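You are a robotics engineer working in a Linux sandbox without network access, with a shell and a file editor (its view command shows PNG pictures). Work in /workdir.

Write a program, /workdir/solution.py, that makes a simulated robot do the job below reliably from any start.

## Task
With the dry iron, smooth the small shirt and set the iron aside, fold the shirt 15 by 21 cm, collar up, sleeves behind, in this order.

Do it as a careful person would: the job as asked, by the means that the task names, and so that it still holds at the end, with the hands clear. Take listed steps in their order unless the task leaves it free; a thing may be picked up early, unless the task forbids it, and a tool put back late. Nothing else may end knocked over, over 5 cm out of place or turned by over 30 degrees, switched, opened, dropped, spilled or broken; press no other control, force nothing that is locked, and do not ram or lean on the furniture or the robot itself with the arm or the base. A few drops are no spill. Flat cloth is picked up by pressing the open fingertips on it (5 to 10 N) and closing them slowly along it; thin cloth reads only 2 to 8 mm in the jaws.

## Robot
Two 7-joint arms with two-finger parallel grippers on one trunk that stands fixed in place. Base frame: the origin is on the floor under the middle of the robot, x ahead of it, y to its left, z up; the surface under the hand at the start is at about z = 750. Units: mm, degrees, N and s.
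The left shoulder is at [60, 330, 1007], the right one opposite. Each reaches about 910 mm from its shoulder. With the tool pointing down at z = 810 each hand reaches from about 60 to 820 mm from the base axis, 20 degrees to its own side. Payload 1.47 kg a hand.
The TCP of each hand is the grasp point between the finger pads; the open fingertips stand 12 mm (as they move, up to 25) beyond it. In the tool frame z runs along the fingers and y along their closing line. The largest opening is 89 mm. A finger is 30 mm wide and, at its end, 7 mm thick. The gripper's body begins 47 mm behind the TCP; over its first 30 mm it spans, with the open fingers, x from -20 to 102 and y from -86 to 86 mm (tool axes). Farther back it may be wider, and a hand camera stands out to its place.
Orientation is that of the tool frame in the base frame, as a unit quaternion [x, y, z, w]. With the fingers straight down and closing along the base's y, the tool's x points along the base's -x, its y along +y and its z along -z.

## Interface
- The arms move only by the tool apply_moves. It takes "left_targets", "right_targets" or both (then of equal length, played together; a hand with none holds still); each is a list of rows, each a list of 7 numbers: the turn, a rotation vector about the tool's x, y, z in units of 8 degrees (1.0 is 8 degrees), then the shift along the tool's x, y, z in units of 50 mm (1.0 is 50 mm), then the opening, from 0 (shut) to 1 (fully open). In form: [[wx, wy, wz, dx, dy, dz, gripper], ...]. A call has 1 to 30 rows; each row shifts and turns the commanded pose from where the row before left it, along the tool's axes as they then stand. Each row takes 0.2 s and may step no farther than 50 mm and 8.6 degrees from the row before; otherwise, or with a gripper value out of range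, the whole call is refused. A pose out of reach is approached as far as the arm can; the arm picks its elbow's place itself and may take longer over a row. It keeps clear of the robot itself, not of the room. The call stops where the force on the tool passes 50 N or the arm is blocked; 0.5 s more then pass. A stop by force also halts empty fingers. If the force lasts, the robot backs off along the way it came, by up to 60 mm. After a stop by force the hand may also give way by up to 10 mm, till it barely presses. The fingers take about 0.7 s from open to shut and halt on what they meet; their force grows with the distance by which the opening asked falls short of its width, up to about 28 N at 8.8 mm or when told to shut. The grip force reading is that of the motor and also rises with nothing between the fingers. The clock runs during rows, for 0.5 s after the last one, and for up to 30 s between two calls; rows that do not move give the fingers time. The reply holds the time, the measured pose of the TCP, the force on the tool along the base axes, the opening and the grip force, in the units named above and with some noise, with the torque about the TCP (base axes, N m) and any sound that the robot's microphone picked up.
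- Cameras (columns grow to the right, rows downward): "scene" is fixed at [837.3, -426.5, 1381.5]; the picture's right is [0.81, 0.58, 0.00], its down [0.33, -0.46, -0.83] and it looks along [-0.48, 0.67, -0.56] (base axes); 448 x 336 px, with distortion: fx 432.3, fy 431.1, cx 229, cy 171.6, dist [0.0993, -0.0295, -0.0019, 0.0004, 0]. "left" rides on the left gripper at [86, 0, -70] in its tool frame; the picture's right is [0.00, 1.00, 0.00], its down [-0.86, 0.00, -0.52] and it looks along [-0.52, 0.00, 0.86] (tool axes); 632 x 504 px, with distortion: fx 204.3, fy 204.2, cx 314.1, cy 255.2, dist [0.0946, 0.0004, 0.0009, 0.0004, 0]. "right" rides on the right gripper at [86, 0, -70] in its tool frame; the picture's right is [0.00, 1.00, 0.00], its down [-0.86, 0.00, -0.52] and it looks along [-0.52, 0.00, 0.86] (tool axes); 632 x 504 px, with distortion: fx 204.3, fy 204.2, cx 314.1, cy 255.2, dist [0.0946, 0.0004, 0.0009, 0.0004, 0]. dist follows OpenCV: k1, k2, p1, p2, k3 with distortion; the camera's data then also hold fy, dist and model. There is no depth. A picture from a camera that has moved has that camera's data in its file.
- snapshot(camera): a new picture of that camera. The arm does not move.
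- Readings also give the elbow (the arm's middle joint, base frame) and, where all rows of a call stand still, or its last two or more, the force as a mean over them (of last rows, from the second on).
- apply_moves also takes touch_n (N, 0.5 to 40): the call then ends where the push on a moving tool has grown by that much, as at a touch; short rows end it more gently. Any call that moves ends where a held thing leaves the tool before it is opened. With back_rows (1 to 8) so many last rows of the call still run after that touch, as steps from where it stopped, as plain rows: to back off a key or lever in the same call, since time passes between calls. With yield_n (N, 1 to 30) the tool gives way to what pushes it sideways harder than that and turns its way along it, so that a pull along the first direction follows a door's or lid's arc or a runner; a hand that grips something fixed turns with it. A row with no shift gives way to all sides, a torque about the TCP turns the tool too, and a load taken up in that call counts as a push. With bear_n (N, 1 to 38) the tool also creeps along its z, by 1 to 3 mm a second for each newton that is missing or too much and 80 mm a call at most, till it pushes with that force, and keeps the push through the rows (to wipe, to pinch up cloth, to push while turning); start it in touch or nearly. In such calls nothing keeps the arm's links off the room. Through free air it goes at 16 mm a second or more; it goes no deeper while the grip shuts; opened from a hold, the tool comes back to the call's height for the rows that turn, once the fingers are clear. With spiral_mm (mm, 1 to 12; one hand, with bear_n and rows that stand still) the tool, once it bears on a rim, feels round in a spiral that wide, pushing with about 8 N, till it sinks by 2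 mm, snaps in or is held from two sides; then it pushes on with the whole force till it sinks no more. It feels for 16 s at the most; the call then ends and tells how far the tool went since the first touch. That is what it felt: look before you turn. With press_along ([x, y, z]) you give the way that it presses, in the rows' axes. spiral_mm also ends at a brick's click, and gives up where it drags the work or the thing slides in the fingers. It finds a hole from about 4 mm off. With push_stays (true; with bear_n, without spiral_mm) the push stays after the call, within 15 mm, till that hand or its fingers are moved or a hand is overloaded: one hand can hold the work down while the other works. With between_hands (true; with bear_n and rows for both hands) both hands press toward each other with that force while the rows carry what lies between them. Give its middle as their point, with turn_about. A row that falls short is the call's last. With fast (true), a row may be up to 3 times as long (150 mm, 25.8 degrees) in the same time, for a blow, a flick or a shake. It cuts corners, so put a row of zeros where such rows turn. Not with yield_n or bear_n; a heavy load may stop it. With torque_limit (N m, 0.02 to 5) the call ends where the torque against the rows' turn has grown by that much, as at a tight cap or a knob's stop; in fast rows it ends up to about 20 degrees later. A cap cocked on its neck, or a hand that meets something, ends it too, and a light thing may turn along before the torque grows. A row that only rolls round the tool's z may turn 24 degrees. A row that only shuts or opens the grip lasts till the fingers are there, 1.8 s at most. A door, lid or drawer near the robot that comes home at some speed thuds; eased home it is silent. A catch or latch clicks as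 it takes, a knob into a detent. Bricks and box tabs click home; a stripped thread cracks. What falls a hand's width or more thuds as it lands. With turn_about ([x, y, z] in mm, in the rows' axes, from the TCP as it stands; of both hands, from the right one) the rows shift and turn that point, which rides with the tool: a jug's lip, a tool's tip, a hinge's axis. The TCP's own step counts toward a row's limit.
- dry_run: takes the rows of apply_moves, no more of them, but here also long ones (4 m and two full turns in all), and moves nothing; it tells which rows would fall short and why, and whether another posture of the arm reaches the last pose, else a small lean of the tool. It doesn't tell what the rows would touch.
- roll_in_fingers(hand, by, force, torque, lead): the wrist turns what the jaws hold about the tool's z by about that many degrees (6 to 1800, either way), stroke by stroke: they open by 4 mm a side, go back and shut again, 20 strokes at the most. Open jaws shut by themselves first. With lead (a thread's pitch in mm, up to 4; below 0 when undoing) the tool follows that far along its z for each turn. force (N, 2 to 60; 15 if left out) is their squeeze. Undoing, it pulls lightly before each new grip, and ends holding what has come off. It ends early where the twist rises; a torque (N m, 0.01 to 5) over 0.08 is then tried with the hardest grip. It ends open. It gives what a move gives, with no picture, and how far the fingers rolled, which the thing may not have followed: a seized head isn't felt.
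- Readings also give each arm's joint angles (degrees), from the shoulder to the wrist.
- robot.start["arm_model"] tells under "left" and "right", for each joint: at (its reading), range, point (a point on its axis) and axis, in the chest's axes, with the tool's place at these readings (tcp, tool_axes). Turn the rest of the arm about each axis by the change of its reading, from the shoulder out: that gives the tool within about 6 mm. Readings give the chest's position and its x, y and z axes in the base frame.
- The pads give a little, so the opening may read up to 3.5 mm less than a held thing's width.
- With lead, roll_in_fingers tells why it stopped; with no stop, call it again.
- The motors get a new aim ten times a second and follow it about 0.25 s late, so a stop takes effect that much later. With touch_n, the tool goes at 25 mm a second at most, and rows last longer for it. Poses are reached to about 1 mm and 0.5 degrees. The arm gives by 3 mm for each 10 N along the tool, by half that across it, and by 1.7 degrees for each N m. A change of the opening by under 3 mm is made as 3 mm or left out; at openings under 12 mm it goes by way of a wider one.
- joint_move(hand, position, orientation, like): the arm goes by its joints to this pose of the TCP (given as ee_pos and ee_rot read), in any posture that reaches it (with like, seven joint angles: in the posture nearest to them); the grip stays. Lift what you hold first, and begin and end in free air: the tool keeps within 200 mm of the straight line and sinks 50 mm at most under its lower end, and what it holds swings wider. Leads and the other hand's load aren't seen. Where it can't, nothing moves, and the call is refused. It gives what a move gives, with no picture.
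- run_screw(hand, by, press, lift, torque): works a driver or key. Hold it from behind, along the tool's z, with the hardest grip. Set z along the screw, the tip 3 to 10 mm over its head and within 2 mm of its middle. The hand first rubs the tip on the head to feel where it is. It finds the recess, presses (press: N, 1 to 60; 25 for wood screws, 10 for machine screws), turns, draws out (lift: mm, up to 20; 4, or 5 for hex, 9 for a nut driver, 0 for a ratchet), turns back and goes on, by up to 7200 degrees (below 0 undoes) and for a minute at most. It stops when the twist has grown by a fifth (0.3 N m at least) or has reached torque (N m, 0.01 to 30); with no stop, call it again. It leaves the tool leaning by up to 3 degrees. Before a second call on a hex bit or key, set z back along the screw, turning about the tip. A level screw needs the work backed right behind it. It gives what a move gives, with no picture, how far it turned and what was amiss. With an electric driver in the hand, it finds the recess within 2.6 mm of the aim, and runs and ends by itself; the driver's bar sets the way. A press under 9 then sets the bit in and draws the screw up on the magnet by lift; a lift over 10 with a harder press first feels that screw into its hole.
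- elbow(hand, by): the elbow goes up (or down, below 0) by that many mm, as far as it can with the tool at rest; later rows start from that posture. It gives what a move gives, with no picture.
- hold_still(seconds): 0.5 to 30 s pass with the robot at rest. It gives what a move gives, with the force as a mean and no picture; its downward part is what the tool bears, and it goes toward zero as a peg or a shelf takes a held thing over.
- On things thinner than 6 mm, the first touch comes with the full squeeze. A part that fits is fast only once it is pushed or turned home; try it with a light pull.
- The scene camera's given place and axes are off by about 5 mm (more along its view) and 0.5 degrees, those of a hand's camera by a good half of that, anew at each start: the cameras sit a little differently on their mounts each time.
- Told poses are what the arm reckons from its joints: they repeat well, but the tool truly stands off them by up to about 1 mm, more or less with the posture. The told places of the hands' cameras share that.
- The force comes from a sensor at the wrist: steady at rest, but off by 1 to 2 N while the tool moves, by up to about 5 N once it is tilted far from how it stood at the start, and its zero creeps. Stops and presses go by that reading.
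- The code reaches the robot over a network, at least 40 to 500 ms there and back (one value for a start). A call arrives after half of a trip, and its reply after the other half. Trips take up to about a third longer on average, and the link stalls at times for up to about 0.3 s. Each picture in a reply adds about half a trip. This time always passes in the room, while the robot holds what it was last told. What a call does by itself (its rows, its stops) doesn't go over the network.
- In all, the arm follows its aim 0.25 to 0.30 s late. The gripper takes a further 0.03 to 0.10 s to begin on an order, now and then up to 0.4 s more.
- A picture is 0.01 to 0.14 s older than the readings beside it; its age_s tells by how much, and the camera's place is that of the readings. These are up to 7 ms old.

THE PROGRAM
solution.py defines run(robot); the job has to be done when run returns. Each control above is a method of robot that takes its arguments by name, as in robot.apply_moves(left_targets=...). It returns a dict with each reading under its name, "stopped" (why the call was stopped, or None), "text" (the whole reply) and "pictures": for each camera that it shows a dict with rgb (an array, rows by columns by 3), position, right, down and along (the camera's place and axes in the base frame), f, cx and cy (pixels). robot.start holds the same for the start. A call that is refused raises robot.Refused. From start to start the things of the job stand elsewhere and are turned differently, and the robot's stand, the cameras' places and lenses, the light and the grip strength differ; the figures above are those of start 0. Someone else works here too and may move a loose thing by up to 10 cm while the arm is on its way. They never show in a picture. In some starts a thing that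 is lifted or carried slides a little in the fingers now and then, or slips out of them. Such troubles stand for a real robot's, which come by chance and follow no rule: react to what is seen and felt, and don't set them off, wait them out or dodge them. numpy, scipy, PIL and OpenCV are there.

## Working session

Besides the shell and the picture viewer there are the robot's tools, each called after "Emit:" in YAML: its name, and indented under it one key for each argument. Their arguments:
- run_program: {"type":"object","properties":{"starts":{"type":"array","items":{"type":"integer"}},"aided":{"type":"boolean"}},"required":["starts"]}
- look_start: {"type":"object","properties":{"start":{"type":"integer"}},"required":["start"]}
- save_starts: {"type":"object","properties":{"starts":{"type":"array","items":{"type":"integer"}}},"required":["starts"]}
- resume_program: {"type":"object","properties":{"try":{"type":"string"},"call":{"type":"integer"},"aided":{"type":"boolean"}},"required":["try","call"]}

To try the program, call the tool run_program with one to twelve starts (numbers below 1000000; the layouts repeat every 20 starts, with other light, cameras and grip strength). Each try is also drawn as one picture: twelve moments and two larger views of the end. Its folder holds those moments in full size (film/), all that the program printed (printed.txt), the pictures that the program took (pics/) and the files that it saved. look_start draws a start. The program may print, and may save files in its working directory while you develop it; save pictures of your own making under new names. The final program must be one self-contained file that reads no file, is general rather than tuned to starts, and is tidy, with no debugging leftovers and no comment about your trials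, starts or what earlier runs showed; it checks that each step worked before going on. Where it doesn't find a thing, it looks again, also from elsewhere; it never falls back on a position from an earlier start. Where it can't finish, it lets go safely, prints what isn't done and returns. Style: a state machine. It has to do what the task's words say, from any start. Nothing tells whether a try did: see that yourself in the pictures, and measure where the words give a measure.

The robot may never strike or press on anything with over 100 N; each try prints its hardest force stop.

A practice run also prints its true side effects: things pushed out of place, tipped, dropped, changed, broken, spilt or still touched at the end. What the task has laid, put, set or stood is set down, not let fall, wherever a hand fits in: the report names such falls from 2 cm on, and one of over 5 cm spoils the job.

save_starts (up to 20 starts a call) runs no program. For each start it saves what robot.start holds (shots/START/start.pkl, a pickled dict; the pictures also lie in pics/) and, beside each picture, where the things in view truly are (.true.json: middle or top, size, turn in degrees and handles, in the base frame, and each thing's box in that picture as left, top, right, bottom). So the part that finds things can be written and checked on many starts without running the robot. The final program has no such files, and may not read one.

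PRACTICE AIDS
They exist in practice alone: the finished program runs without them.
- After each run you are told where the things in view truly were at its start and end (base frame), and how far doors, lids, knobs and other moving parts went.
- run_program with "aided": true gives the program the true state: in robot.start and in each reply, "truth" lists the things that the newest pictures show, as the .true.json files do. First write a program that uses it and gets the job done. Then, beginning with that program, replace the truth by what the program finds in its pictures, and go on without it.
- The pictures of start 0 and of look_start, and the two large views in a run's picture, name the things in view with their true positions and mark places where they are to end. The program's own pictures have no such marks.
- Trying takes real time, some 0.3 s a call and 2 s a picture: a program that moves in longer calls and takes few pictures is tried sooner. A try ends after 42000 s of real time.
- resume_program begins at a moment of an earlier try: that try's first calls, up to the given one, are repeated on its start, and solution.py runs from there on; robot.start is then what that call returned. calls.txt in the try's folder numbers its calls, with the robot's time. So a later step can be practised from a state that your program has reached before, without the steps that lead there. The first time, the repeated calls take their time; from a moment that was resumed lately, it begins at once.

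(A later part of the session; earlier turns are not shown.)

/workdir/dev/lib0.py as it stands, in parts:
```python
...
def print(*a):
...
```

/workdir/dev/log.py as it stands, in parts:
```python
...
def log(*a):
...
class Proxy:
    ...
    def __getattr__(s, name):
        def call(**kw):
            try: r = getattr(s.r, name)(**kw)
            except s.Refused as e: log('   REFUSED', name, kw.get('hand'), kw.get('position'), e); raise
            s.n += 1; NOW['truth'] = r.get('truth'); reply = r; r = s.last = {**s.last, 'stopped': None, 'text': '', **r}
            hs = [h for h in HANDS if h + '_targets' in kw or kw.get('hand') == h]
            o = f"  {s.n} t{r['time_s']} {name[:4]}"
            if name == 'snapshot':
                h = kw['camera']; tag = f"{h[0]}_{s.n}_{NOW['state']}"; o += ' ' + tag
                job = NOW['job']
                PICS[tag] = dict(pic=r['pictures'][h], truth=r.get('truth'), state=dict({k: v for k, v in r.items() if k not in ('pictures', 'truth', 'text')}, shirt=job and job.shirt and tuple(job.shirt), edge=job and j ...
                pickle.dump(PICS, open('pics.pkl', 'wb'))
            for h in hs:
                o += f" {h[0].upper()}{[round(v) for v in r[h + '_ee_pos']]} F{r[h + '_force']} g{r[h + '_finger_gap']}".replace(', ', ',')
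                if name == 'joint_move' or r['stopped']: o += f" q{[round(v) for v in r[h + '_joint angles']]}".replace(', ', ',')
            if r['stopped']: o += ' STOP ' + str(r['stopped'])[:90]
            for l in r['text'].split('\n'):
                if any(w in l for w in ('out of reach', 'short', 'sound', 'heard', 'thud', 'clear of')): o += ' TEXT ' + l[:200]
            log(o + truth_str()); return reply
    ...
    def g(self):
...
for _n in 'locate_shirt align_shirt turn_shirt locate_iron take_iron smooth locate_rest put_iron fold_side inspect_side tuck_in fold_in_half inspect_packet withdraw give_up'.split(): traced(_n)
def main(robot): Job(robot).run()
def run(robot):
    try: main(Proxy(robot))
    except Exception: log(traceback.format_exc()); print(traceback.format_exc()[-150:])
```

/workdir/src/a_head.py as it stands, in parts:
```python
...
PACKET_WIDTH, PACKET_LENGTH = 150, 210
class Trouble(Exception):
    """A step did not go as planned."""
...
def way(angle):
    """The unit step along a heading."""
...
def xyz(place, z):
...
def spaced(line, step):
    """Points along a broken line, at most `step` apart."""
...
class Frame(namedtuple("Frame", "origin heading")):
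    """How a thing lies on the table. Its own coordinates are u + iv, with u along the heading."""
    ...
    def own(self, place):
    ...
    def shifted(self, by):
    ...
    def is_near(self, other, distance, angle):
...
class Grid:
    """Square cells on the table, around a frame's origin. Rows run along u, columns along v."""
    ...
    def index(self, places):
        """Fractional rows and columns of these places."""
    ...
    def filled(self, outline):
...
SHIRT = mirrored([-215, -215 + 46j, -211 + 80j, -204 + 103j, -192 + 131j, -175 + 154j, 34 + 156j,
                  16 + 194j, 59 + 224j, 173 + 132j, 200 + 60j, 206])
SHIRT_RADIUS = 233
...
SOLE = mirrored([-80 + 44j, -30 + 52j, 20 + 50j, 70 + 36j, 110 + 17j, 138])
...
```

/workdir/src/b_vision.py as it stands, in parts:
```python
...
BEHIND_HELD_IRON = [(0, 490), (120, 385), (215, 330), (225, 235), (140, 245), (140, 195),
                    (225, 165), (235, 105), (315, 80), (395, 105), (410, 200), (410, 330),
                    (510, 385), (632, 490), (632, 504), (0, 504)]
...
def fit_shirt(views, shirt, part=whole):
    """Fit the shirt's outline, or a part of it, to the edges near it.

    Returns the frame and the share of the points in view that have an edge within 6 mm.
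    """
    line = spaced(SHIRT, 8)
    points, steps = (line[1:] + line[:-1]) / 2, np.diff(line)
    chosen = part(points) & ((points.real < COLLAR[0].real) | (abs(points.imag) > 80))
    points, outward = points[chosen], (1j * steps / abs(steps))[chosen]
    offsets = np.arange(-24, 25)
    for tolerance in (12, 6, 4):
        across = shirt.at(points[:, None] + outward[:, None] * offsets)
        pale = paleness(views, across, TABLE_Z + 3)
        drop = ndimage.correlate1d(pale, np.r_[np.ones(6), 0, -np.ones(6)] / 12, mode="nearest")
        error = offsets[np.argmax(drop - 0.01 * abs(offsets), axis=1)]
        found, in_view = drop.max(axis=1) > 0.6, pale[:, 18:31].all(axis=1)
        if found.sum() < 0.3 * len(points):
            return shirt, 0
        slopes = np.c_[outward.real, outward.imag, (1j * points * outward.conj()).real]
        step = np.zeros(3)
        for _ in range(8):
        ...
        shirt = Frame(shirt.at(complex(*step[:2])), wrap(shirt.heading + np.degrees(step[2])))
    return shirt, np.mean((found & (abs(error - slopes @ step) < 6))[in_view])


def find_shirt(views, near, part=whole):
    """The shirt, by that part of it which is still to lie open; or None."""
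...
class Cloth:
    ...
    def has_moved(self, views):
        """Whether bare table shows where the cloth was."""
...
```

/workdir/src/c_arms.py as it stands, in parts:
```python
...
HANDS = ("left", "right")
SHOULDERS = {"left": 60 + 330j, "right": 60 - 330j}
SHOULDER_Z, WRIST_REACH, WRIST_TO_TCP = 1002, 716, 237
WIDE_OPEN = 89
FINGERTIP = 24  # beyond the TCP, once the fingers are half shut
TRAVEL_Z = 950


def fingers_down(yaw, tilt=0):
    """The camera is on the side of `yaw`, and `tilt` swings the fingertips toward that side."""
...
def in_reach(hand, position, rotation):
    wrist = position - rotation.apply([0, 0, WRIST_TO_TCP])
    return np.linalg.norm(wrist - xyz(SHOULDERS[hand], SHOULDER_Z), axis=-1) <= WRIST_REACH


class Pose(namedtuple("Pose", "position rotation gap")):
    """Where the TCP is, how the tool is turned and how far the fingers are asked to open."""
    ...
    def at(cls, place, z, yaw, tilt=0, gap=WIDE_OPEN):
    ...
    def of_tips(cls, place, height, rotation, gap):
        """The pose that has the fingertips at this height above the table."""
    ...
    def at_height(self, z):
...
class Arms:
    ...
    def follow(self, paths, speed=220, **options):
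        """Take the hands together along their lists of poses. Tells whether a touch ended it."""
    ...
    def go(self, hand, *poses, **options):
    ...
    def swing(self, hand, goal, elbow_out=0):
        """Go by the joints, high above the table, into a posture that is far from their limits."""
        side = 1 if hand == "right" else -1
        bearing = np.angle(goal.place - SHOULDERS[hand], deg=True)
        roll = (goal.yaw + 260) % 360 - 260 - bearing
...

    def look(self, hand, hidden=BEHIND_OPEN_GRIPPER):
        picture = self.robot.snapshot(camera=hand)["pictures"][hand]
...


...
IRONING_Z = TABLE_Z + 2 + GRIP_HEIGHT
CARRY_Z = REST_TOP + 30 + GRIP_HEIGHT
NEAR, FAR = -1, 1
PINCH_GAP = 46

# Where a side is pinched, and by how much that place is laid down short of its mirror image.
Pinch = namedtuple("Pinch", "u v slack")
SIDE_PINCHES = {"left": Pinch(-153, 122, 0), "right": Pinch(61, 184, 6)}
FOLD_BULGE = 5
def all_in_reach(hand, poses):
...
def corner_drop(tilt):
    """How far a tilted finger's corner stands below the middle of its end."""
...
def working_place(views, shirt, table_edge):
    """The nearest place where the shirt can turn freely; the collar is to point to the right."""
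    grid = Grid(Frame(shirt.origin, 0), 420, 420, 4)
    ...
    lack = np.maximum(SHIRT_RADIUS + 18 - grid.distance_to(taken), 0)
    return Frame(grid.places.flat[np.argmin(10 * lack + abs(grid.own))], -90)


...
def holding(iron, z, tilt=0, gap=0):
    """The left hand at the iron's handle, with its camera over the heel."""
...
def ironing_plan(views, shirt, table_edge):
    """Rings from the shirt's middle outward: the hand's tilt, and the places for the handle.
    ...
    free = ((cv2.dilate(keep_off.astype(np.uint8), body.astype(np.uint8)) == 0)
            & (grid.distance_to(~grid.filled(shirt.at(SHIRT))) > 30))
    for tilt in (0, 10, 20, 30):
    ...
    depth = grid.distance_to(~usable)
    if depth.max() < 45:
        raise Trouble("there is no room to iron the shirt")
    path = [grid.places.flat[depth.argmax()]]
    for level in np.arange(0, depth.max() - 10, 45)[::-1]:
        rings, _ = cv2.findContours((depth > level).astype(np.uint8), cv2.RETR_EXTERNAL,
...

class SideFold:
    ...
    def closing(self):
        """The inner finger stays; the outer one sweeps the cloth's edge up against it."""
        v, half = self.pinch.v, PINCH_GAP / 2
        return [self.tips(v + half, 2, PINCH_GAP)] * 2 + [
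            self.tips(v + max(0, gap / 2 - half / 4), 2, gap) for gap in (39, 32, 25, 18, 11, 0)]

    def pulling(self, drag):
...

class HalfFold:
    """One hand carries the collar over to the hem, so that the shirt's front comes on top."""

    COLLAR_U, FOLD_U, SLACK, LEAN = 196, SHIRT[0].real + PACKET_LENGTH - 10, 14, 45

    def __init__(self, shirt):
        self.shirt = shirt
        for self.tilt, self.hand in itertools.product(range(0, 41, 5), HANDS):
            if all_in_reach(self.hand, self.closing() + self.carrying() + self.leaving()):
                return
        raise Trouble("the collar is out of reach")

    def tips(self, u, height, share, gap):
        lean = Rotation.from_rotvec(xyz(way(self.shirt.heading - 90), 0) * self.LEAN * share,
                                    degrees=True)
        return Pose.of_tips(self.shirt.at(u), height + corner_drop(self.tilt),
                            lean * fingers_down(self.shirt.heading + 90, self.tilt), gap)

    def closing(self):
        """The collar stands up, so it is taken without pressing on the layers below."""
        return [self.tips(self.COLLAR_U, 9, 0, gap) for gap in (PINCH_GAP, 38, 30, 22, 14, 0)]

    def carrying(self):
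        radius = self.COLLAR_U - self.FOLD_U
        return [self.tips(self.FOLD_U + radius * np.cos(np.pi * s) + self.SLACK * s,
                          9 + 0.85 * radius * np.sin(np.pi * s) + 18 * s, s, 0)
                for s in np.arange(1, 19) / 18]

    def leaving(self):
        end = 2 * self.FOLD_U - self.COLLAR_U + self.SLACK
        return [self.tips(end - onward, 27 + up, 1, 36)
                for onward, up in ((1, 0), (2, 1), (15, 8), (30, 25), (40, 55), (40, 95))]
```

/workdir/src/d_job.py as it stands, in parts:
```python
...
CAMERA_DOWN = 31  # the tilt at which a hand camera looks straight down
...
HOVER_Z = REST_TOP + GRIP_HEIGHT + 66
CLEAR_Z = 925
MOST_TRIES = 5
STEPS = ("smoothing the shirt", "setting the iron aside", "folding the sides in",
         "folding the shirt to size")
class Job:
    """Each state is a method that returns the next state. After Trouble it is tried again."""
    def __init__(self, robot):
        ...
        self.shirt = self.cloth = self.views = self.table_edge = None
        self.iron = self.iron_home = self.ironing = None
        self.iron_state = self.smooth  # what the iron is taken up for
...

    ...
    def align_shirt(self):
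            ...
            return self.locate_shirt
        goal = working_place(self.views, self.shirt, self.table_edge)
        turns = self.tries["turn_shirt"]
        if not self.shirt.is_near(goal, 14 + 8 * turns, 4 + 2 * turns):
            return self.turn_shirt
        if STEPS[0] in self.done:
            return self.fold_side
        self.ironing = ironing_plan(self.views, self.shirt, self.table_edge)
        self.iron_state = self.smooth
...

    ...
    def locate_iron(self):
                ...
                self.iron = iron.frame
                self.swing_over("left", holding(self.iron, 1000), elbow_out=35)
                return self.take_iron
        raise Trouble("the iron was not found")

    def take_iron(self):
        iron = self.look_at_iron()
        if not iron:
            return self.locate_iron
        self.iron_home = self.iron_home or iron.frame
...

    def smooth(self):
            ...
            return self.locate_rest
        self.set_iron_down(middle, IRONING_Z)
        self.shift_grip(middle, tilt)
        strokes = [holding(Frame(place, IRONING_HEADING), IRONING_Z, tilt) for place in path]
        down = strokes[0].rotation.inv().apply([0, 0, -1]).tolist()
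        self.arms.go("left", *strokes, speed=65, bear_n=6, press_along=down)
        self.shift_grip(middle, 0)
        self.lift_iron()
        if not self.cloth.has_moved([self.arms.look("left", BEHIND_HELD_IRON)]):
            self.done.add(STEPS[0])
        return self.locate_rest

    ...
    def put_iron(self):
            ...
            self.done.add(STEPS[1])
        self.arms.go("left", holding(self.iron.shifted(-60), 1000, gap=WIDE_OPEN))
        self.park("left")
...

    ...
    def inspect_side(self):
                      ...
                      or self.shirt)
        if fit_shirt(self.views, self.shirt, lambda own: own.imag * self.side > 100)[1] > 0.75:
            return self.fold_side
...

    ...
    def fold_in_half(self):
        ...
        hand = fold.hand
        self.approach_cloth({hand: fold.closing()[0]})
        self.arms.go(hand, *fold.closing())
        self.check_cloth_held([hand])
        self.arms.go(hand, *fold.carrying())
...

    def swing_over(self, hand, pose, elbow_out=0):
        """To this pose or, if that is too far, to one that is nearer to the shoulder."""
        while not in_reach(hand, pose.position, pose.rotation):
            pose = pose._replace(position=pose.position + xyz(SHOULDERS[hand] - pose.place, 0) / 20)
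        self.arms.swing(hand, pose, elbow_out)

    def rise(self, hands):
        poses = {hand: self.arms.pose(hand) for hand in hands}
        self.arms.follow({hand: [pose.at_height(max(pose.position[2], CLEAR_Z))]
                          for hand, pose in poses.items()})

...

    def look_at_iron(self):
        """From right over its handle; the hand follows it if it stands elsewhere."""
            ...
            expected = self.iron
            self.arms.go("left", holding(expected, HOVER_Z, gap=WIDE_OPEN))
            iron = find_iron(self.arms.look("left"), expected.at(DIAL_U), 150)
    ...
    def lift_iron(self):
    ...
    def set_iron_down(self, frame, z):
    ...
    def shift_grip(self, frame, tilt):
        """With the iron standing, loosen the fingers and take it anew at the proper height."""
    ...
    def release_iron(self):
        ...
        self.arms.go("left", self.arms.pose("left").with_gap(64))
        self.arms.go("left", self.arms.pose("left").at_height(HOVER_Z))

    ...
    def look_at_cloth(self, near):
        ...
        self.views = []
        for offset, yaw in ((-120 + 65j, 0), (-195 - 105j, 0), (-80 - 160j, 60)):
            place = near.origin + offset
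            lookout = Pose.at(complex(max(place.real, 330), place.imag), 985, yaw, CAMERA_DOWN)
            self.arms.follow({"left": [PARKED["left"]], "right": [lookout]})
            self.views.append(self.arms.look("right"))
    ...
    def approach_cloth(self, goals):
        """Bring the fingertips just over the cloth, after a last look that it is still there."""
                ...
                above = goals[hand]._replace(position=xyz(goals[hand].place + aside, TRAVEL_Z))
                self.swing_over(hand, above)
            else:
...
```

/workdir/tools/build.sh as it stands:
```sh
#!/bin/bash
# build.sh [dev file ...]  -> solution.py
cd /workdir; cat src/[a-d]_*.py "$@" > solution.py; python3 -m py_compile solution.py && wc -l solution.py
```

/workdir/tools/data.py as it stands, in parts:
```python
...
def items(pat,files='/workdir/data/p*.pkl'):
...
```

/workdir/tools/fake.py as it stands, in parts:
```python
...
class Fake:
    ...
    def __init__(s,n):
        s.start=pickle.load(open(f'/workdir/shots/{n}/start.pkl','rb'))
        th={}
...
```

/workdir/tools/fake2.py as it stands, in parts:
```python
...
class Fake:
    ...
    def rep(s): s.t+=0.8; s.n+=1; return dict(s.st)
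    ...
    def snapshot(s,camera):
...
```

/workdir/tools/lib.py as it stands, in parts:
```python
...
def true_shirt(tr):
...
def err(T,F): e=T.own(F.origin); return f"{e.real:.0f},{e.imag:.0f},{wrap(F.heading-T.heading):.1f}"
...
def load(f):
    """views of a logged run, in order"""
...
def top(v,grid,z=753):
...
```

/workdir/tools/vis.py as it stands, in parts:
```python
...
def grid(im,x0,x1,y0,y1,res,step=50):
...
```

```bash
cd /workdir && python3 - <<'E'
def sub(f,old,new):
    s=open(f).read(); assert s.count(old)==1,(f,old,s.count(old)); open(f,'w').write(s.replace(old,new))
B,C,D='src/b_vision.py','src/c_arms.py','src/d_job.py'
sub(B,"have an edge within 6 mm.","have an edge within 12 mm.")
sub(B,"abs(error - slopes @ step) < 6))","abs(error - slopes @ step) < 12))")
sub(C,"SHOULDER_Z, WRIST_REACH, WRIST_TO_TCP = 1002, 716, 237","SHOULDER_Z, WRIST_REACH, WRIST_OFFSET, WRIST_TO_TCP = 1002, 642, 76, 237")
sub(C,'''    wrist = position - rotation.apply([0, 0, WRIST_TO_TCP])
    return np.linalg.norm(wrist - xyz(SHOULDERS[hand], SHOULDER_Z), axis=-1) <= WRIST_REACH
''','''    """The wrist's joint stands off the tool's axis, on the side of the shoulder."""
    away = (position - xyz(SHOULDERS[hand], SHOULDER_Z)) @ rotation.as_matrix()
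    across = np.hypot(away[..., 0], away[..., 1]) - WRIST_OFFSET
    return np.hypot(across, away[..., 2] - WRIST_TO_TCP) <= WRIST_REACH


def reachable(hand, pose):
    """This pose or, if it is too far, one that is nearer to the shoulder."""
    while not in_reach(hand, pose.position, pose.rotation):
        pose = pose._replace(position=pose.position + xyz(SHOULDERS[hand] - pose.place, 0) / 50)
    return pose
''')
sub(C,'''        side = 1 if hand == "right" else -1
''','''        goal, side = reachable(hand, goal), 1 if hand == "right" else -1
''')
sub(C,'''    def look(self, hand, hidden''','''    def is_wound_up(self, hand):
        """Whether the upper arm has rolled over, toward the end of its range."""
        return abs(self.reading[f"{hand}_joint angles"][2]) > 110

    def spread_elbow(self, hand):
        """With the elbow well out, the hand can pass near the shoulder without winding the arm up."""
        with contextlib.suppress(self.robot.Refused):
            self.reading = self.robot.elbow(hand=hand, by=-ELBOW_DROP)

    def look(self, hand, hidden''')
sub(C,"TRAVEL_Z = 950\n","TRAVEL_Z = 950\nELBOW_DROP = 60\n")
sub(C,"NEAR, FAR = -1, 1\n","IRONING_MARGIN, IRONING_PUSH, IRONING_SPEED = 45, 6, 65\nNEAR, FAR = -1, 1\n")
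sub(C,'''    """The nearest place where the shirt can turn freely; the collar is to point to the right."""''','''    """A place close to the robot where the shirt can turn freely; its collar points right."""''')
sub(C,'''    return Frame(grid.places.flat[np.argmin(10 * lack + abs(grid.own))], -90)''','''    cost = 10 * lack + abs(grid.places - complex(table_edge + SHIRT_RADIUS + 15, shirt.origin.imag))
    return Frame(grid.places.flat[cost.argmin()], -90)''')
sub(C,"shirt.at(SHIRT))) > 30))","shirt.at(SHIRT))) > IRONING_MARGIN))")
sub(C,'''    if depth.max() < 45:
        raise Trouble("there is no room to iron the shirt")
    path = [grid.places.flat[depth.argmax()]]
''','''    landing = depth * in_reach("left", xyz(grid.places, CARRY_Z), fingers_down(0))
    if landing.max() < 20:
        raise Trouble("there is no room to iron the shirt")
    path = [grid.places.flat[landing.argmax()]]
''')
s=open(C).read(); i=s.index("class HalfFold")
open(C,'w').write(s[:i]+'''class HalfFold:
    """One hand carries the collar over to the hem, so that the shirt's front comes on top."""

    PINCH_U, FOLD_U, SLACK, LEAN = 186, SHIRT[0].real + PACKET_LENGTH - 5, 14, 45

    def __init__(self, shirt):
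        self.shirt = shirt
        for self.tilt, self.hand in itertools.product(range(0, 41, 5), HANDS):
            if all_in_reach(self.hand, self.flattening() + self.carrying() + self.leaving()):
                return
        raise Trouble("the collar is out of reach")

    def tips(self, u, height, gap, share=0):
        lean = Rotation.from_rotvec(xyz(way(self.shirt.heading - 90), 0) * self.LEAN * share,
                                    degrees=True)
        return Pose.of_tips(self.shirt.at(u), height + corner_drop(self.tilt),
                            lean * fingers_down(self.shirt.heading + 90, self.tilt), gap)

    def flattening(self):
        """The inner finger strokes the collar's standing fall down, so that it ends underneath."""
        return [self.tips(self.PINCH_U + PINCH_GAP / 2 + out, height, PINCH_GAP)
                for out, height in ((34, 16), (12, 14), (0, 6))]

    def closing(self):
        return [self.tips(self.PINCH_U + out, 2, gap) for out, gap in CLOSING]

    def carrying(self):
        radius = self.PINCH_U - self.FOLD_U
        return [self.tips(self.FOLD_U + radius * np.cos(np.pi * s) + self.SLACK * s,
                          5 + 0.85 * radius * np.sin(np.pi * s) + 22 * s, 0, s)
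                for s in np.arange(1, 19) / 18]

    def leaving(self):
        end = 2 * self.FOLD_U - self.PINCH_U + self.SLACK
        return [self.tips(end - onward, 27 + up, 36, share) for onward, up, share in
                ((1, 0, 1), (2, 1, 1), (15, 8, 1), (30, 25, 1), (35, 55, 1))]
''')
sub(C,'''        """The inner finger stays; the outer one sweeps the cloth's edge up against it."""
        v, half = self.pinch.v, PINCH_GAP / 2
        return [self.tips(v + half, 2, PINCH_GAP)] * 2 + [
            self.tips(v + max(0, gap / 2 - half / 4), 2, gap) for gap in (39, 32, 25, 18, 11, 0)]
''','''        return [self.tips(self.pinch.v + out, 2, gap) for out, gap in CLOSING]
''')
sub(C,"PINCH_GAP = 46\n","""PINCH_GAP = 46

# A pinch as (shift outward, gap): the inner finger stays, the outer one sweeps the edge up to it.
CLOSING = [(23, PINCH_GAP), (23, PINCH_GAP), (14, 39), (10, 32), (7, 25), (3, 18), (0, 11), (0, 0)]
""")
# job
sub(D,'''        self.approach_cloth({hand: fold.closing()[0]})
        self.arms.go(hand, *fold.closing())
''','''        self.approach_cloth({hand: fold.flattening()[0]})
        self.arms.go(hand, *fold.flattening(), speed=40)
        self.arms.go(hand, *fold.closing(), bear_n=7)
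''')
sub(D,'''    def swing_over(self, hand, pose, elbow_out=0):
        """To this pose or, if that is too far, to one that is nearer to the shoulder."""
        while not in_reach(hand, pose.position, pose.rotation):
            pose = pose._replace(position=pose.position + xyz(SHOULDERS[hand] - pose.place, 0) / 20)
        self.arms.swing(hand, pose, elbow_out)

''','')
sub(D,'''        self.arms.follow({hand: [pose.at_height(max(pose.position[2], CLEAR_Z))]
                          for hand, pose in poses.items()})''','''        self.arms.follow({hand: [reachable(hand, pose.at_height(max(pose.position[2], z)))
                                 for z in (CLEAR_Z - 100, CLEAR_Z)]
                          for hand, pose in poses.items()})''')
sub(D,"self.swing_over(hand, above)","self.arms.swing(hand, above)")
sub(D,'''                self.swing_over("left", holding(self.iron, 1000), elbow_out=35)
''','''                self.swing_to_iron()
''')
sub(D,'''    def take_iron(self):
''','''    def take_iron(self):
        if self.arms.is_wound_up("left"):
            self.swing_to_iron()
''')
sub(D,'''    def look_at_iron(self):''','''    def swing_to_iron(self):
        self.arms.go("left", reachable("left", self.arms.pose("left").at_height(1000)))
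        self.arms.swing("left", holding(self.iron, 1000), elbow_out=35)

    def look_at_iron(self):''')
sub(D,'''            self.arms.go("left", holding(expected, HOVER_Z, gap=WIDE_OPEN))''','''            self.arms.go("left", reachable("left", holding(expected, HOVER_Z, gap=WIDE_OPEN)))''')
sub(D,'''        self.arms.go("left", self.arms.pose("left").at_height(HOVER_Z))''','''        self.rise(["left"])''')
sub(D,'''        self.arms.go("left", holding(self.iron.shifted(-60), 1000, gap=WIDE_OPEN))''','''        self.arms.go("left", reachable("left", holding(self.iron, 1000, gap=WIDE_OPEN)))''')
sub(D,'''        self.set_iron_down(middle, IRONING_Z)
''','''        self.arms.spread_elbow("left")
        self.set_iron_down(middle, IRONING_Z)
''')
sub(D,"speed=65, bear_n=6, press_along=down)","speed=IRONING_SPEED, bear_n=IRONING_PUSH, press_along=down)")
sub(D,'''        self.shift_grip(middle, 0)
        self.lift_iron()
        if not self.cloth.has_moved([self.arms.look("left", BEHIND_HELD_IRON)]):
            self.done.add(STEPS[0])
''','''        self.ironed_at, self.iron_state = self.shirt, self.locate_rest
        self.shift_grip(middle, 0)
        self.lift_iron()
''')
sub(D,'''        if STEPS[0] in self.done:
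            self.done.add(STEPS[1])
''','')
sub(D,'''        goal = working_place(self.views, self.shirt, self.table_edge)
        turns''','''        if self.ironed_at and self.shirt.is_near(self.ironed_at, 60, 20):
            self.done.update(STEPS[:2])
        self.ironed_at = None
        goal = working_place(self.views, self.shirt, self.table_edge)
        turns''')
sub(D,"self.iron = self.iron_home = self.ironing = None","self.iron = self.iron_home = self.ironing = self.ironed_at = None")
sub(D,"MOST_TRIES = 5","MOST_TRIES = 8")
sub(D,'''        for offset, yaw in ((-120 + 65j, 0), (-195 - 105j, 0), (-80 - 160j, 60)):
            place = near.origin + offset
            lookout = Pose.at(complex(max(place.real, 330), place.imag), 985, yaw, CAMERA_DOWN)
''','''        first = complex(max(near.origin.real - 120, 330), min(near.origin.imag + 120, 200))
        for place, yaw in ((first, 0), (first - 180j, 0), (first - 360j, 60)):
            lookout = Pose.at(place, 985, yaw, CAMERA_DOWN)
''')
E
cat > /tmp/c.py <<'E'
exec(open('/workdir/tools/lib.py').read())
for n in (4,13,15,17):
    V=load(f'data/r13_{n}.pkl'); ks=[j for j in V if 'align' in V[j].tag][-3:]; vs=[V[j] for j in ks]; T=true_shirt(vs[0].truth); F,s=fit_shirt(vs,T); print(n,err(T,F),round(s,2),[round(fit_shirt(vs,F,lambda o:o.imag*sd>100)[1],2) for sd in (-1,1)])
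for n in (6,11,18):
    V=load(f'data/r13_{n}.pkl'); ks=[j for j in V if 'inspect_side' in V[j].tag]
    for i in (0,3):
        vs=[V[j] for j in ks[i:i+3]]; sh=Frame(*vs[0].st['shirt']); print(n,i,[round(fit_shirt(vs,sh,lambda o:o.imag*sd>100)[1],2) for sd in (-1,1)],find_shirt(vs,sh.origin,lambda o:o.imag>20) is not None)
V=load('data/r13_6.pkl'); ks=[j for j in V if 'align' in V[j].tag][3:6]; vs=[V[j] for j in ks]; sh=Frame(500+0j,-90)
find_other_things=lambda v,g,s,e:np.zeros(g.own.shape,bool)
for IRONING_MARGIN in (30,38,45,55,65):
    tilt,path=ironing_plan(vs,sh,250); g=Grid(sh,260,260,3); m=g.filled(sh.at(SHIRT)); P=spaced(np.array(path),6.5); c=sum(g.filled(Frame(p,138).at(SOLE))*0.1 for p in P)
    print(IRONING_MARGIN,tilt,len(P)/10,(c[m]>0).mean().round(3),(c[m]>1).mean().round(3),c.max().round(1))
E
python3 /tmp/c.py; grep -n "def elbow\|def joint_move\|joint angles" tools/fake2.py; cat dev/ghost.py | head -30
```

```text
4 7,-2,1.0 0.89 [np.float64(0.78), np.float64(1.0)]
13 5,-0,0.5 0.91 [np.float64(0.76), np.float64(1.0)]
15 4,4,1.4 0.88 [np.float64(0.81), np.float64(0.99)]
17 4,3,0.6 0.93 [np.float64(0.82), np.float64(0.99)]
6 0 [0, np.float64(0.96)] True
6 3 [0, 0] False
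11 0 [0, np.float64(0.93)] True
11 3 [0, 0] False
18 0 [0, np.float64(0.93)] True
18 3 [0, 0] False
30 10 43.3 0.955 0.926 10.9
38 10 38.9 0.955 0.916 10.8
45 10 35.5 0.952 0.902 11.3
55 0 32.0 0.933 0.856 10.6
65 0 26.7 0.908 0.812 10.4
35:    def joint_move(s,hand,position,orientation,like=None):
_tips = Pose.of_tips
Pose.of_tips = classmethod(lambda c, p, h, r, g: _tips(p, h + 32, r, g))
_follow = Arms.follow
def follow(s, paths, speed=220, **o): o.pop('bear_n', 0); return _follow(s, paths, speed, **o)
Arms.follow = follow
Job.empty_hands = lambda s, h: []
_hm = Cloth.has_moved
Cloth.has_moved = lambda s, v: log('   has_moved', _hm(s, v))
def main(robot):
    j = Job(robot)
    def t(f, *a):
        try: f(*a)
        except Trouble as e: log('   GHOST TROUBLE', e); j.let_go()
    j.locate_shirt(); j.align_shirt(); goal = working_place(j.views, j.shirt, j.table_edge); log('goal', goal, 'edge', j.table_edge)
    t(j.turn_shirt); j.look_at_cloth(j.shirt); j.shirt = goal
    j.locate_iron(); j.iron_home = j.look_at_iron().frame; log('home', j.iron_home)
    j.arms.go("left", holding(j.iron.shifted(-60), 1000, gap=WIDE_OPEN)); j.park('left')
    for j.side in (NEAR, FAR):
        log('== fold', j.side); j.look_at_cloth(j.shirt); t(j.lay_over, SIDE_PINCHES, 70, j.drag() * (j.side == NEAR))
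    j.look_at_cloth(j.shirt); s = j.shirt
    j.cloth.outline = lambda: Outline(Frame(s.at(-3), s.heading), 0, 0)
    t(j.fold_in_half); j.inspect_packet(); j.withdraw()
```

```bash
cd /workdir && sed -i 's/lambda own: own.imag \* self.side > 100)\[1\] > 0.75/lambda own: own.imag * self.side > 100)[1] > 0.5/' src/d_job.py && grep -n -i "key\|variant\|getcwd\|start\[" dev/e[3-6].py | head -8 | cut -c1-200; sed -n 1,60p tools/fake2.py | cut -c1-220
```

```text
dev/e3.py:28:        G=[(28,130),(232,192)]; G.sort(key=lambda g:W(g[0],s*g[1],0)[0]); G={cross:G[0],own:G[1]}
dev/e3.py:40:    b=Bot(robot); tr=robot.start['truth']; c=thing(tr,'small shirt')['centre']; n=thing(tr,'small shirt')['neck']
dev/e4.py:50:    c=F.W(175,0); a=ang(F.u); da=min((wrap(90-a),wrap(-90-a)),key=abs); sg=np.sign(da)
dev/e4.py:70:        k=sorted(G,key=lambda k:F.W(G[k][0],0)[1]); who={'right':k[0],'left':k[1]}
dev/e4.py:74:        k=sorted(G,key=lambda k:F.W(G[k][0],0)[0]); who={cross:k[0],own:k[1]}
dev/e4.py:144:KEY={19:[261.9,675.9,1085.4],39:[396.2,358.1,1057.4],59:[429.7,334.7,1062.7],79:[494.1,412.1,1048.2],99:[373.1,370.7,1093.2],119:[261.7,676.0,1019.7],7:[404.8,361.2,1035.9],27:[469.7,398
dev/e4.py:146:    b=Bot(robot); tr=robot.start['truth']; c=thing(tr,'small shirt')['centre']
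dev/e4.py:147:    key=[k for k,v in KEY.items() if np.linalg.norm(np.array(v)-robot.start['left_ee_pos'])<2]
"""offline stand-in with a flat synthetic world: catches coding errors, long rows, reach"""
import sys,pickle,time
exec(open('/workdir/tools/lib.py').read())
LAY={0:(498,-21,189),1:(504,-70,5),2:(448,-120,175),5:(654,-120,-10),6:(648,30,180),8:(548,30,170),11:(548,-170,180),13:(504,-120,10),14:(598,-120,170),15:(604,31,0),18:(654,29,12)}
class Refused(Exception): pass
U,Vv=np.meshgrid(np.arange(632.),np.arange(504.)); RAY=np.stack([(U-314)/204,(Vv-255)/204,U*0+1],-1)
class Fake:
    Refused=Refused
    def __init__(s,n):
        s.start=pickle.load(open('/workdir/shots/0/start.pkl','rb')); s.st=dict(s.start,stopped=None,text='')
        x,y,h=LAY[n]; s.c=complex(x,y); s.shirt=Frame(s.c,h); s.cut=lambda o:True; s.iron=Frame(s.c+92+372j,0); s.held=False; s.t=0; s.n=0; s.near={'left':(1e9,),'right':(1e9,)}; s.far=0; s.path=[]
    def rep(s): s.t+=0.8; s.n+=1; return dict(s.st)
    def setp(s,h,p,R):
        s.st[h+'_ee_pos']=list(p); s.st[h+'_ee_rot']=R.as_quat().tolist()
        d=np.linalg.norm(p-R.apply([0,0,237])-xyz(SHOULDERS[h],1002)); s.near[h]=min(s.near[h],(round(d),np.round(p).tolist())); s.far=max(s.far,d)
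    def apply_moves(s,left_targets=None,right_targets=None,**kw):
        if left_targets and right_targets: assert len(left_targets)==len(right_targets)
        s.st['stopped']=None
        for h,rows in (('left',left_targets),('right',right_targets)):
            if not rows: continue
            assert len(rows)<=30
            p=np.array(s.st[h+'_ee_pos']); R=Rotation.from_quat(s.st[h+'_ee_rot'])
            for r in rows:
                assert np.linalg.norm(r[:3])*8<=8.6,('turn',r); assert np.linalg.norm(r[3:6])<=1,('shift',r); assert 0<=r[6]<=1
                p=p+R.apply(np.array(r[3:6])*50); R=R*Rotation.from_rotvec(np.array(r[:3])*8,degrees=True); s.setp(h,p,R)
                if s.held and 'bear_n' in kw: s.path.append(complex(*p[:2]))
            g=r[6]*89
            if 'touch_n' in kw: s.st['stopped']='the force on the tool changed by as much as was asked'; s.setp(h,p+[0,0,12],R)
            if h=='left':
                s.held=g<20 and (s.held or (abs(complex(*p[:2])-s.iron.origin)<10 and p[2]>840))
                if s.held: x=R.apply([-1,0,0]); s.iron=Frame(complex(*p[:2]),np.degrees(np.arctan2(x[1],x[0])))
                s.st['left_force']=[0,0,-9 if s.held else 0]
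            s.st[h+'_finger_gap']=28 if s.held and h=='left' else max(g,4)
        s.t+=0.2*len(left_targets or right_targets); return s.rep()
    def joint_move(s,hand,position,orientation,like=None):
        json.dumps([position,orientation,like]); s.st['stopped']=None; s.setp(hand,np.array(position),Rotation.from_quat(orientation)); s.t+=3; return s.rep()
    def snapshot(s,camera):
        p=np.array(s.st[camera+'_ee_pos']); R=Rotation.from_quat(s.st[camera+'_ee_rot'])
        A=R.apply([[0,1,0],[-.857,0,-.515],[-.515,0,.857]]); c=p+R.apply([86,0,-70]); d=RAY@A; t=(753-c[2])/np.minimum(d[...,2],-1e-3); P=(c[0]+t*d[...,0])+1j*(c[1]+t*d[...,1])
        g=Grid(s.shirt,260,260,1); m=g.filled(s.shirt.at(SHIRT))&s.cut(g.own); q=P-s.c
        pale=(ndimage.map_coordinates(m*1.,g.index(P),order=0)>0)|(q.real<-248)|((q.real>3)&(q.real<243)&(q.imag<-228))|((q.real>2)&(q.real<237)&(q.imag>300)&(q.imag<435))
        rgb=np.where(pale[...,None],[200,200,200],[110,45,45]).astype(np.uint8)
        return dict(s.rep(),pictures={camera:dict(rgb=rgb,position=c,right=A[0],down=A[1],along=A[2],f=204,fy=204,cx=314,cy=255,dist=[0]*5)})
Mount.learn=lambda *a:None
class J(Job):
    def turn_shirt(s):
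        g=working_place(s.views,s.shirt,s.table_edge); r=super().turn_shirt(); W.shirt=g; print('  goal',np.round(g.origin-W.c),'edge',round(s.table_edge-W.c.real),end=''); return r
    def lay_over(s,pinches,line,drag=0):
        tl=[SideFold(h,s.shirt,s.side,p,line).tilt for h,p in pinches.items()]
        super().lay_over(pinches,line,drag); W.shirt=W.shirt.shifted(-drag); print(f' line {line:.0f} drag {drag:.0f} tilt {tl}',end='')
        W.cut=(lambda o:o.imag>-75) if s.side==NEAR else (lambda o:abs(o.imag)<75)
    def fold_in_half(s):
        r=super().fold_in_half(); f=HalfFold(s.shirt); print(' half',f.hand,f.tilt,err(W.shirt,s.shirt)); W.cut=lambda o:(abs(o.imag)<75)&(o.real<-5); return r
    def smooth(s):
        r=super().smooth(); g=Grid(W.shirt,260,260,4); m=g.filled(W.shirt.at(SHIRT)); dw=sum(g.filled(Frame(p,138).at(SOLE))*0.2 for p in W.path)
        print(f' tilt {s.ironing[0]} rows {len(W.path)} cover {(dw[m]>0).mean():.3f} >1s {(dw[m]>1).mean():.3f} max {dw.max():.0f}s')
        im=np.dstack([np.clip(dw*60,0,255),m*120,m*0]).astype(np.uint8); r_,c_=g.index(np.array(W.path)); im=cv2.resize(im,None,fx=3,fy=3,interpolation=0); cv2.polylines(im,[np.c_[c_*3,r_*3].astype(np.int32)],False,(255,
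find_iron=lambda *a:Iron(W.iron,759); find_rest=lambda *a:Frame(W.c+92+372j,2); IM=[]
for n in map(int,sys.argv[1:] or LAY):
    W=Fake(n); t=time.time(); print(n,LAY[n],end=''); J(W).run(); print('   calls',W.n,'t',round(W.t),'cpu',round(time.time()-t),'near',W.near,'far',round(W.far))
```

```bash
cd /workdir && python3 - <<'E'
s=open('tools/fake2.py').read()
s=s.replace("    def snapshot(s,camera):","    def elbow(s,hand,by): return s.rep()\n    def snapshot(s,camera):")
open('tools/fake2.py','w').write(s)
s=open('dev/log.py').read()
s=s.replace("if name == 'joint_move' or r['stopped']:","if name in ('joint_move', 'elbow') or r['stopped'] or 'press_along' in kw:")
s=s.replace("def main(robot): Job(robot).run()","VAR = {}\ndef main(robot): Job(robot).run()")
s=s.replace("    try: main(Proxy(robot))","""    for pos, code in VAR.items():
        if np.linalg.norm(np.array(pos) - robot.start['left_ee_pos']) < 2: log('VAR', code); exec(code, globals())
    try: main(Proxy(robot))""")
open('dev/log.py','w').write(s)
E
cat > tools/var.py <<'E'
import pickle
def write(V):
    o={tuple(float(x) for x in pickle.load(open(f'/workdir/shots/{n}/start.pkl','rb'))['left_ee_pos']):c for n,c in V.items()}
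    assert len(o)==len(V); open('/workdir/dev/var.py','w').write('VAR.update('+repr(o)+')\n'); print(list(V))
E
cat > tools/keep.sh <<'E'
#!/bin/bash
cd /workdir; r=$1; for d in runs/$(printf %03d $r)_start*; do n=${d##*start}; cp $d/pics.pkl data/r${r}_$n.pkl; cp $d/log.txt data/r${r}_$n.txt; done; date
E
chmod +x tools/keep.sh; ls shots | tr '\n' ' '; python3 - <<'E'
import sys; sys.path.insert(0,'/workdir/tools'); import var
I=dict(a=(45,6,65),b=(45,2,65),c=(55,6,65),d=(45,6,110))
var.write({n:f"IRONING_MARGIN,IRONING_PUSH,IRONING_SPEED={I[k]};HalfFold.PINCH_U={u}" for n,k,u in ((0,'a',186),(1,'b',180),(2,'c',192),(13,'d',186),(15,'a',180),(4,'b',192),(5,'c',186),(17,'d',180),(3,'a',192),(11,'b',186),(6,'c',180),(19,'d',192))})
E
tools/build.sh; timeout 550 python3 tools/fake2.py 2 5 11 18 2>&1 | tail -20; tools/build.sh dev/log.py dev/var.py
```

```text
0 1 10 11 119 12 13 14 15 16 17 18 19 2 27 3 39 4 47 5 59 6 7 79 8 9 99 [0, 1, 2, 13, 15, 4, 5, 17, 3, 11, 6, 19]
1111 solution.py
2 (448, -120, 175)  goal (4+20j) edge -246 tilt 10 rows 185 cover 0.952 >1s 0.908 max 12s
 line 70 drag 94 tilt [0, 0] line 73 drag 0 tilt [0, 0] half right 5 -2,-1,0.0
The shirt measures 146 by 206 mm.
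   calls 120 t 256 cpu 4 near {'left': (318, [297.0, 317.0, 977.0]), 'right': (205, [174.0, -161.0, 784.0])} far 716
5 (654, -120, -10)  goal (-0+16j) edge -246 tilt 30 rows 170 cover 0.899 >1s 0.844 max 12s
 line 70 drag 148 tilt [0, 0] line 71 drag 0 tilt [0, 0] half right 25 -1,-1,-0.1
The shirt measures 144 by 202 mm.
   calls 119 t 254 cpu 4 near {'left': (349, [315.0, 414.0, 988.0]), 'right': (287, [386.0, -244.0, 985.0])} far 716
11 (548, -170, 180)  goal 20j edge -249 tilt 30 rows 184 cover 0.950 >1s 0.895 max 12s
 line 70 drag 90 tilt [0, 0] line 71 drag 0 tilt [0, 0] half right 5 -1,-1,-0.1
The shirt measures 144 by 204 mm.
   calls 120 t 257 cpu 4 near {'left': (335, [313.0, 357.0, 984.0]), 'right': (246, [274.0, -211.0, 784.0])} far 710
18 (654, 29, 12)  goal (-0+20j) edge -246 tilt 30 rows 184 cover 0.950 >1s 0.908 max 12s
 line 70 drag 148 tilt [0, 0] line 71 drag 0 tilt [0, -8] half left 0 -1,-1,-0.1
The shirt measures 144 by 204 mm.
   calls 121 t 265 cpu 3 near {'left': (349, [384.0, 202.0, 784.0]), 'right': (296, [336.0, -325.0, 996.0])} far 718
1169 solution.py
```

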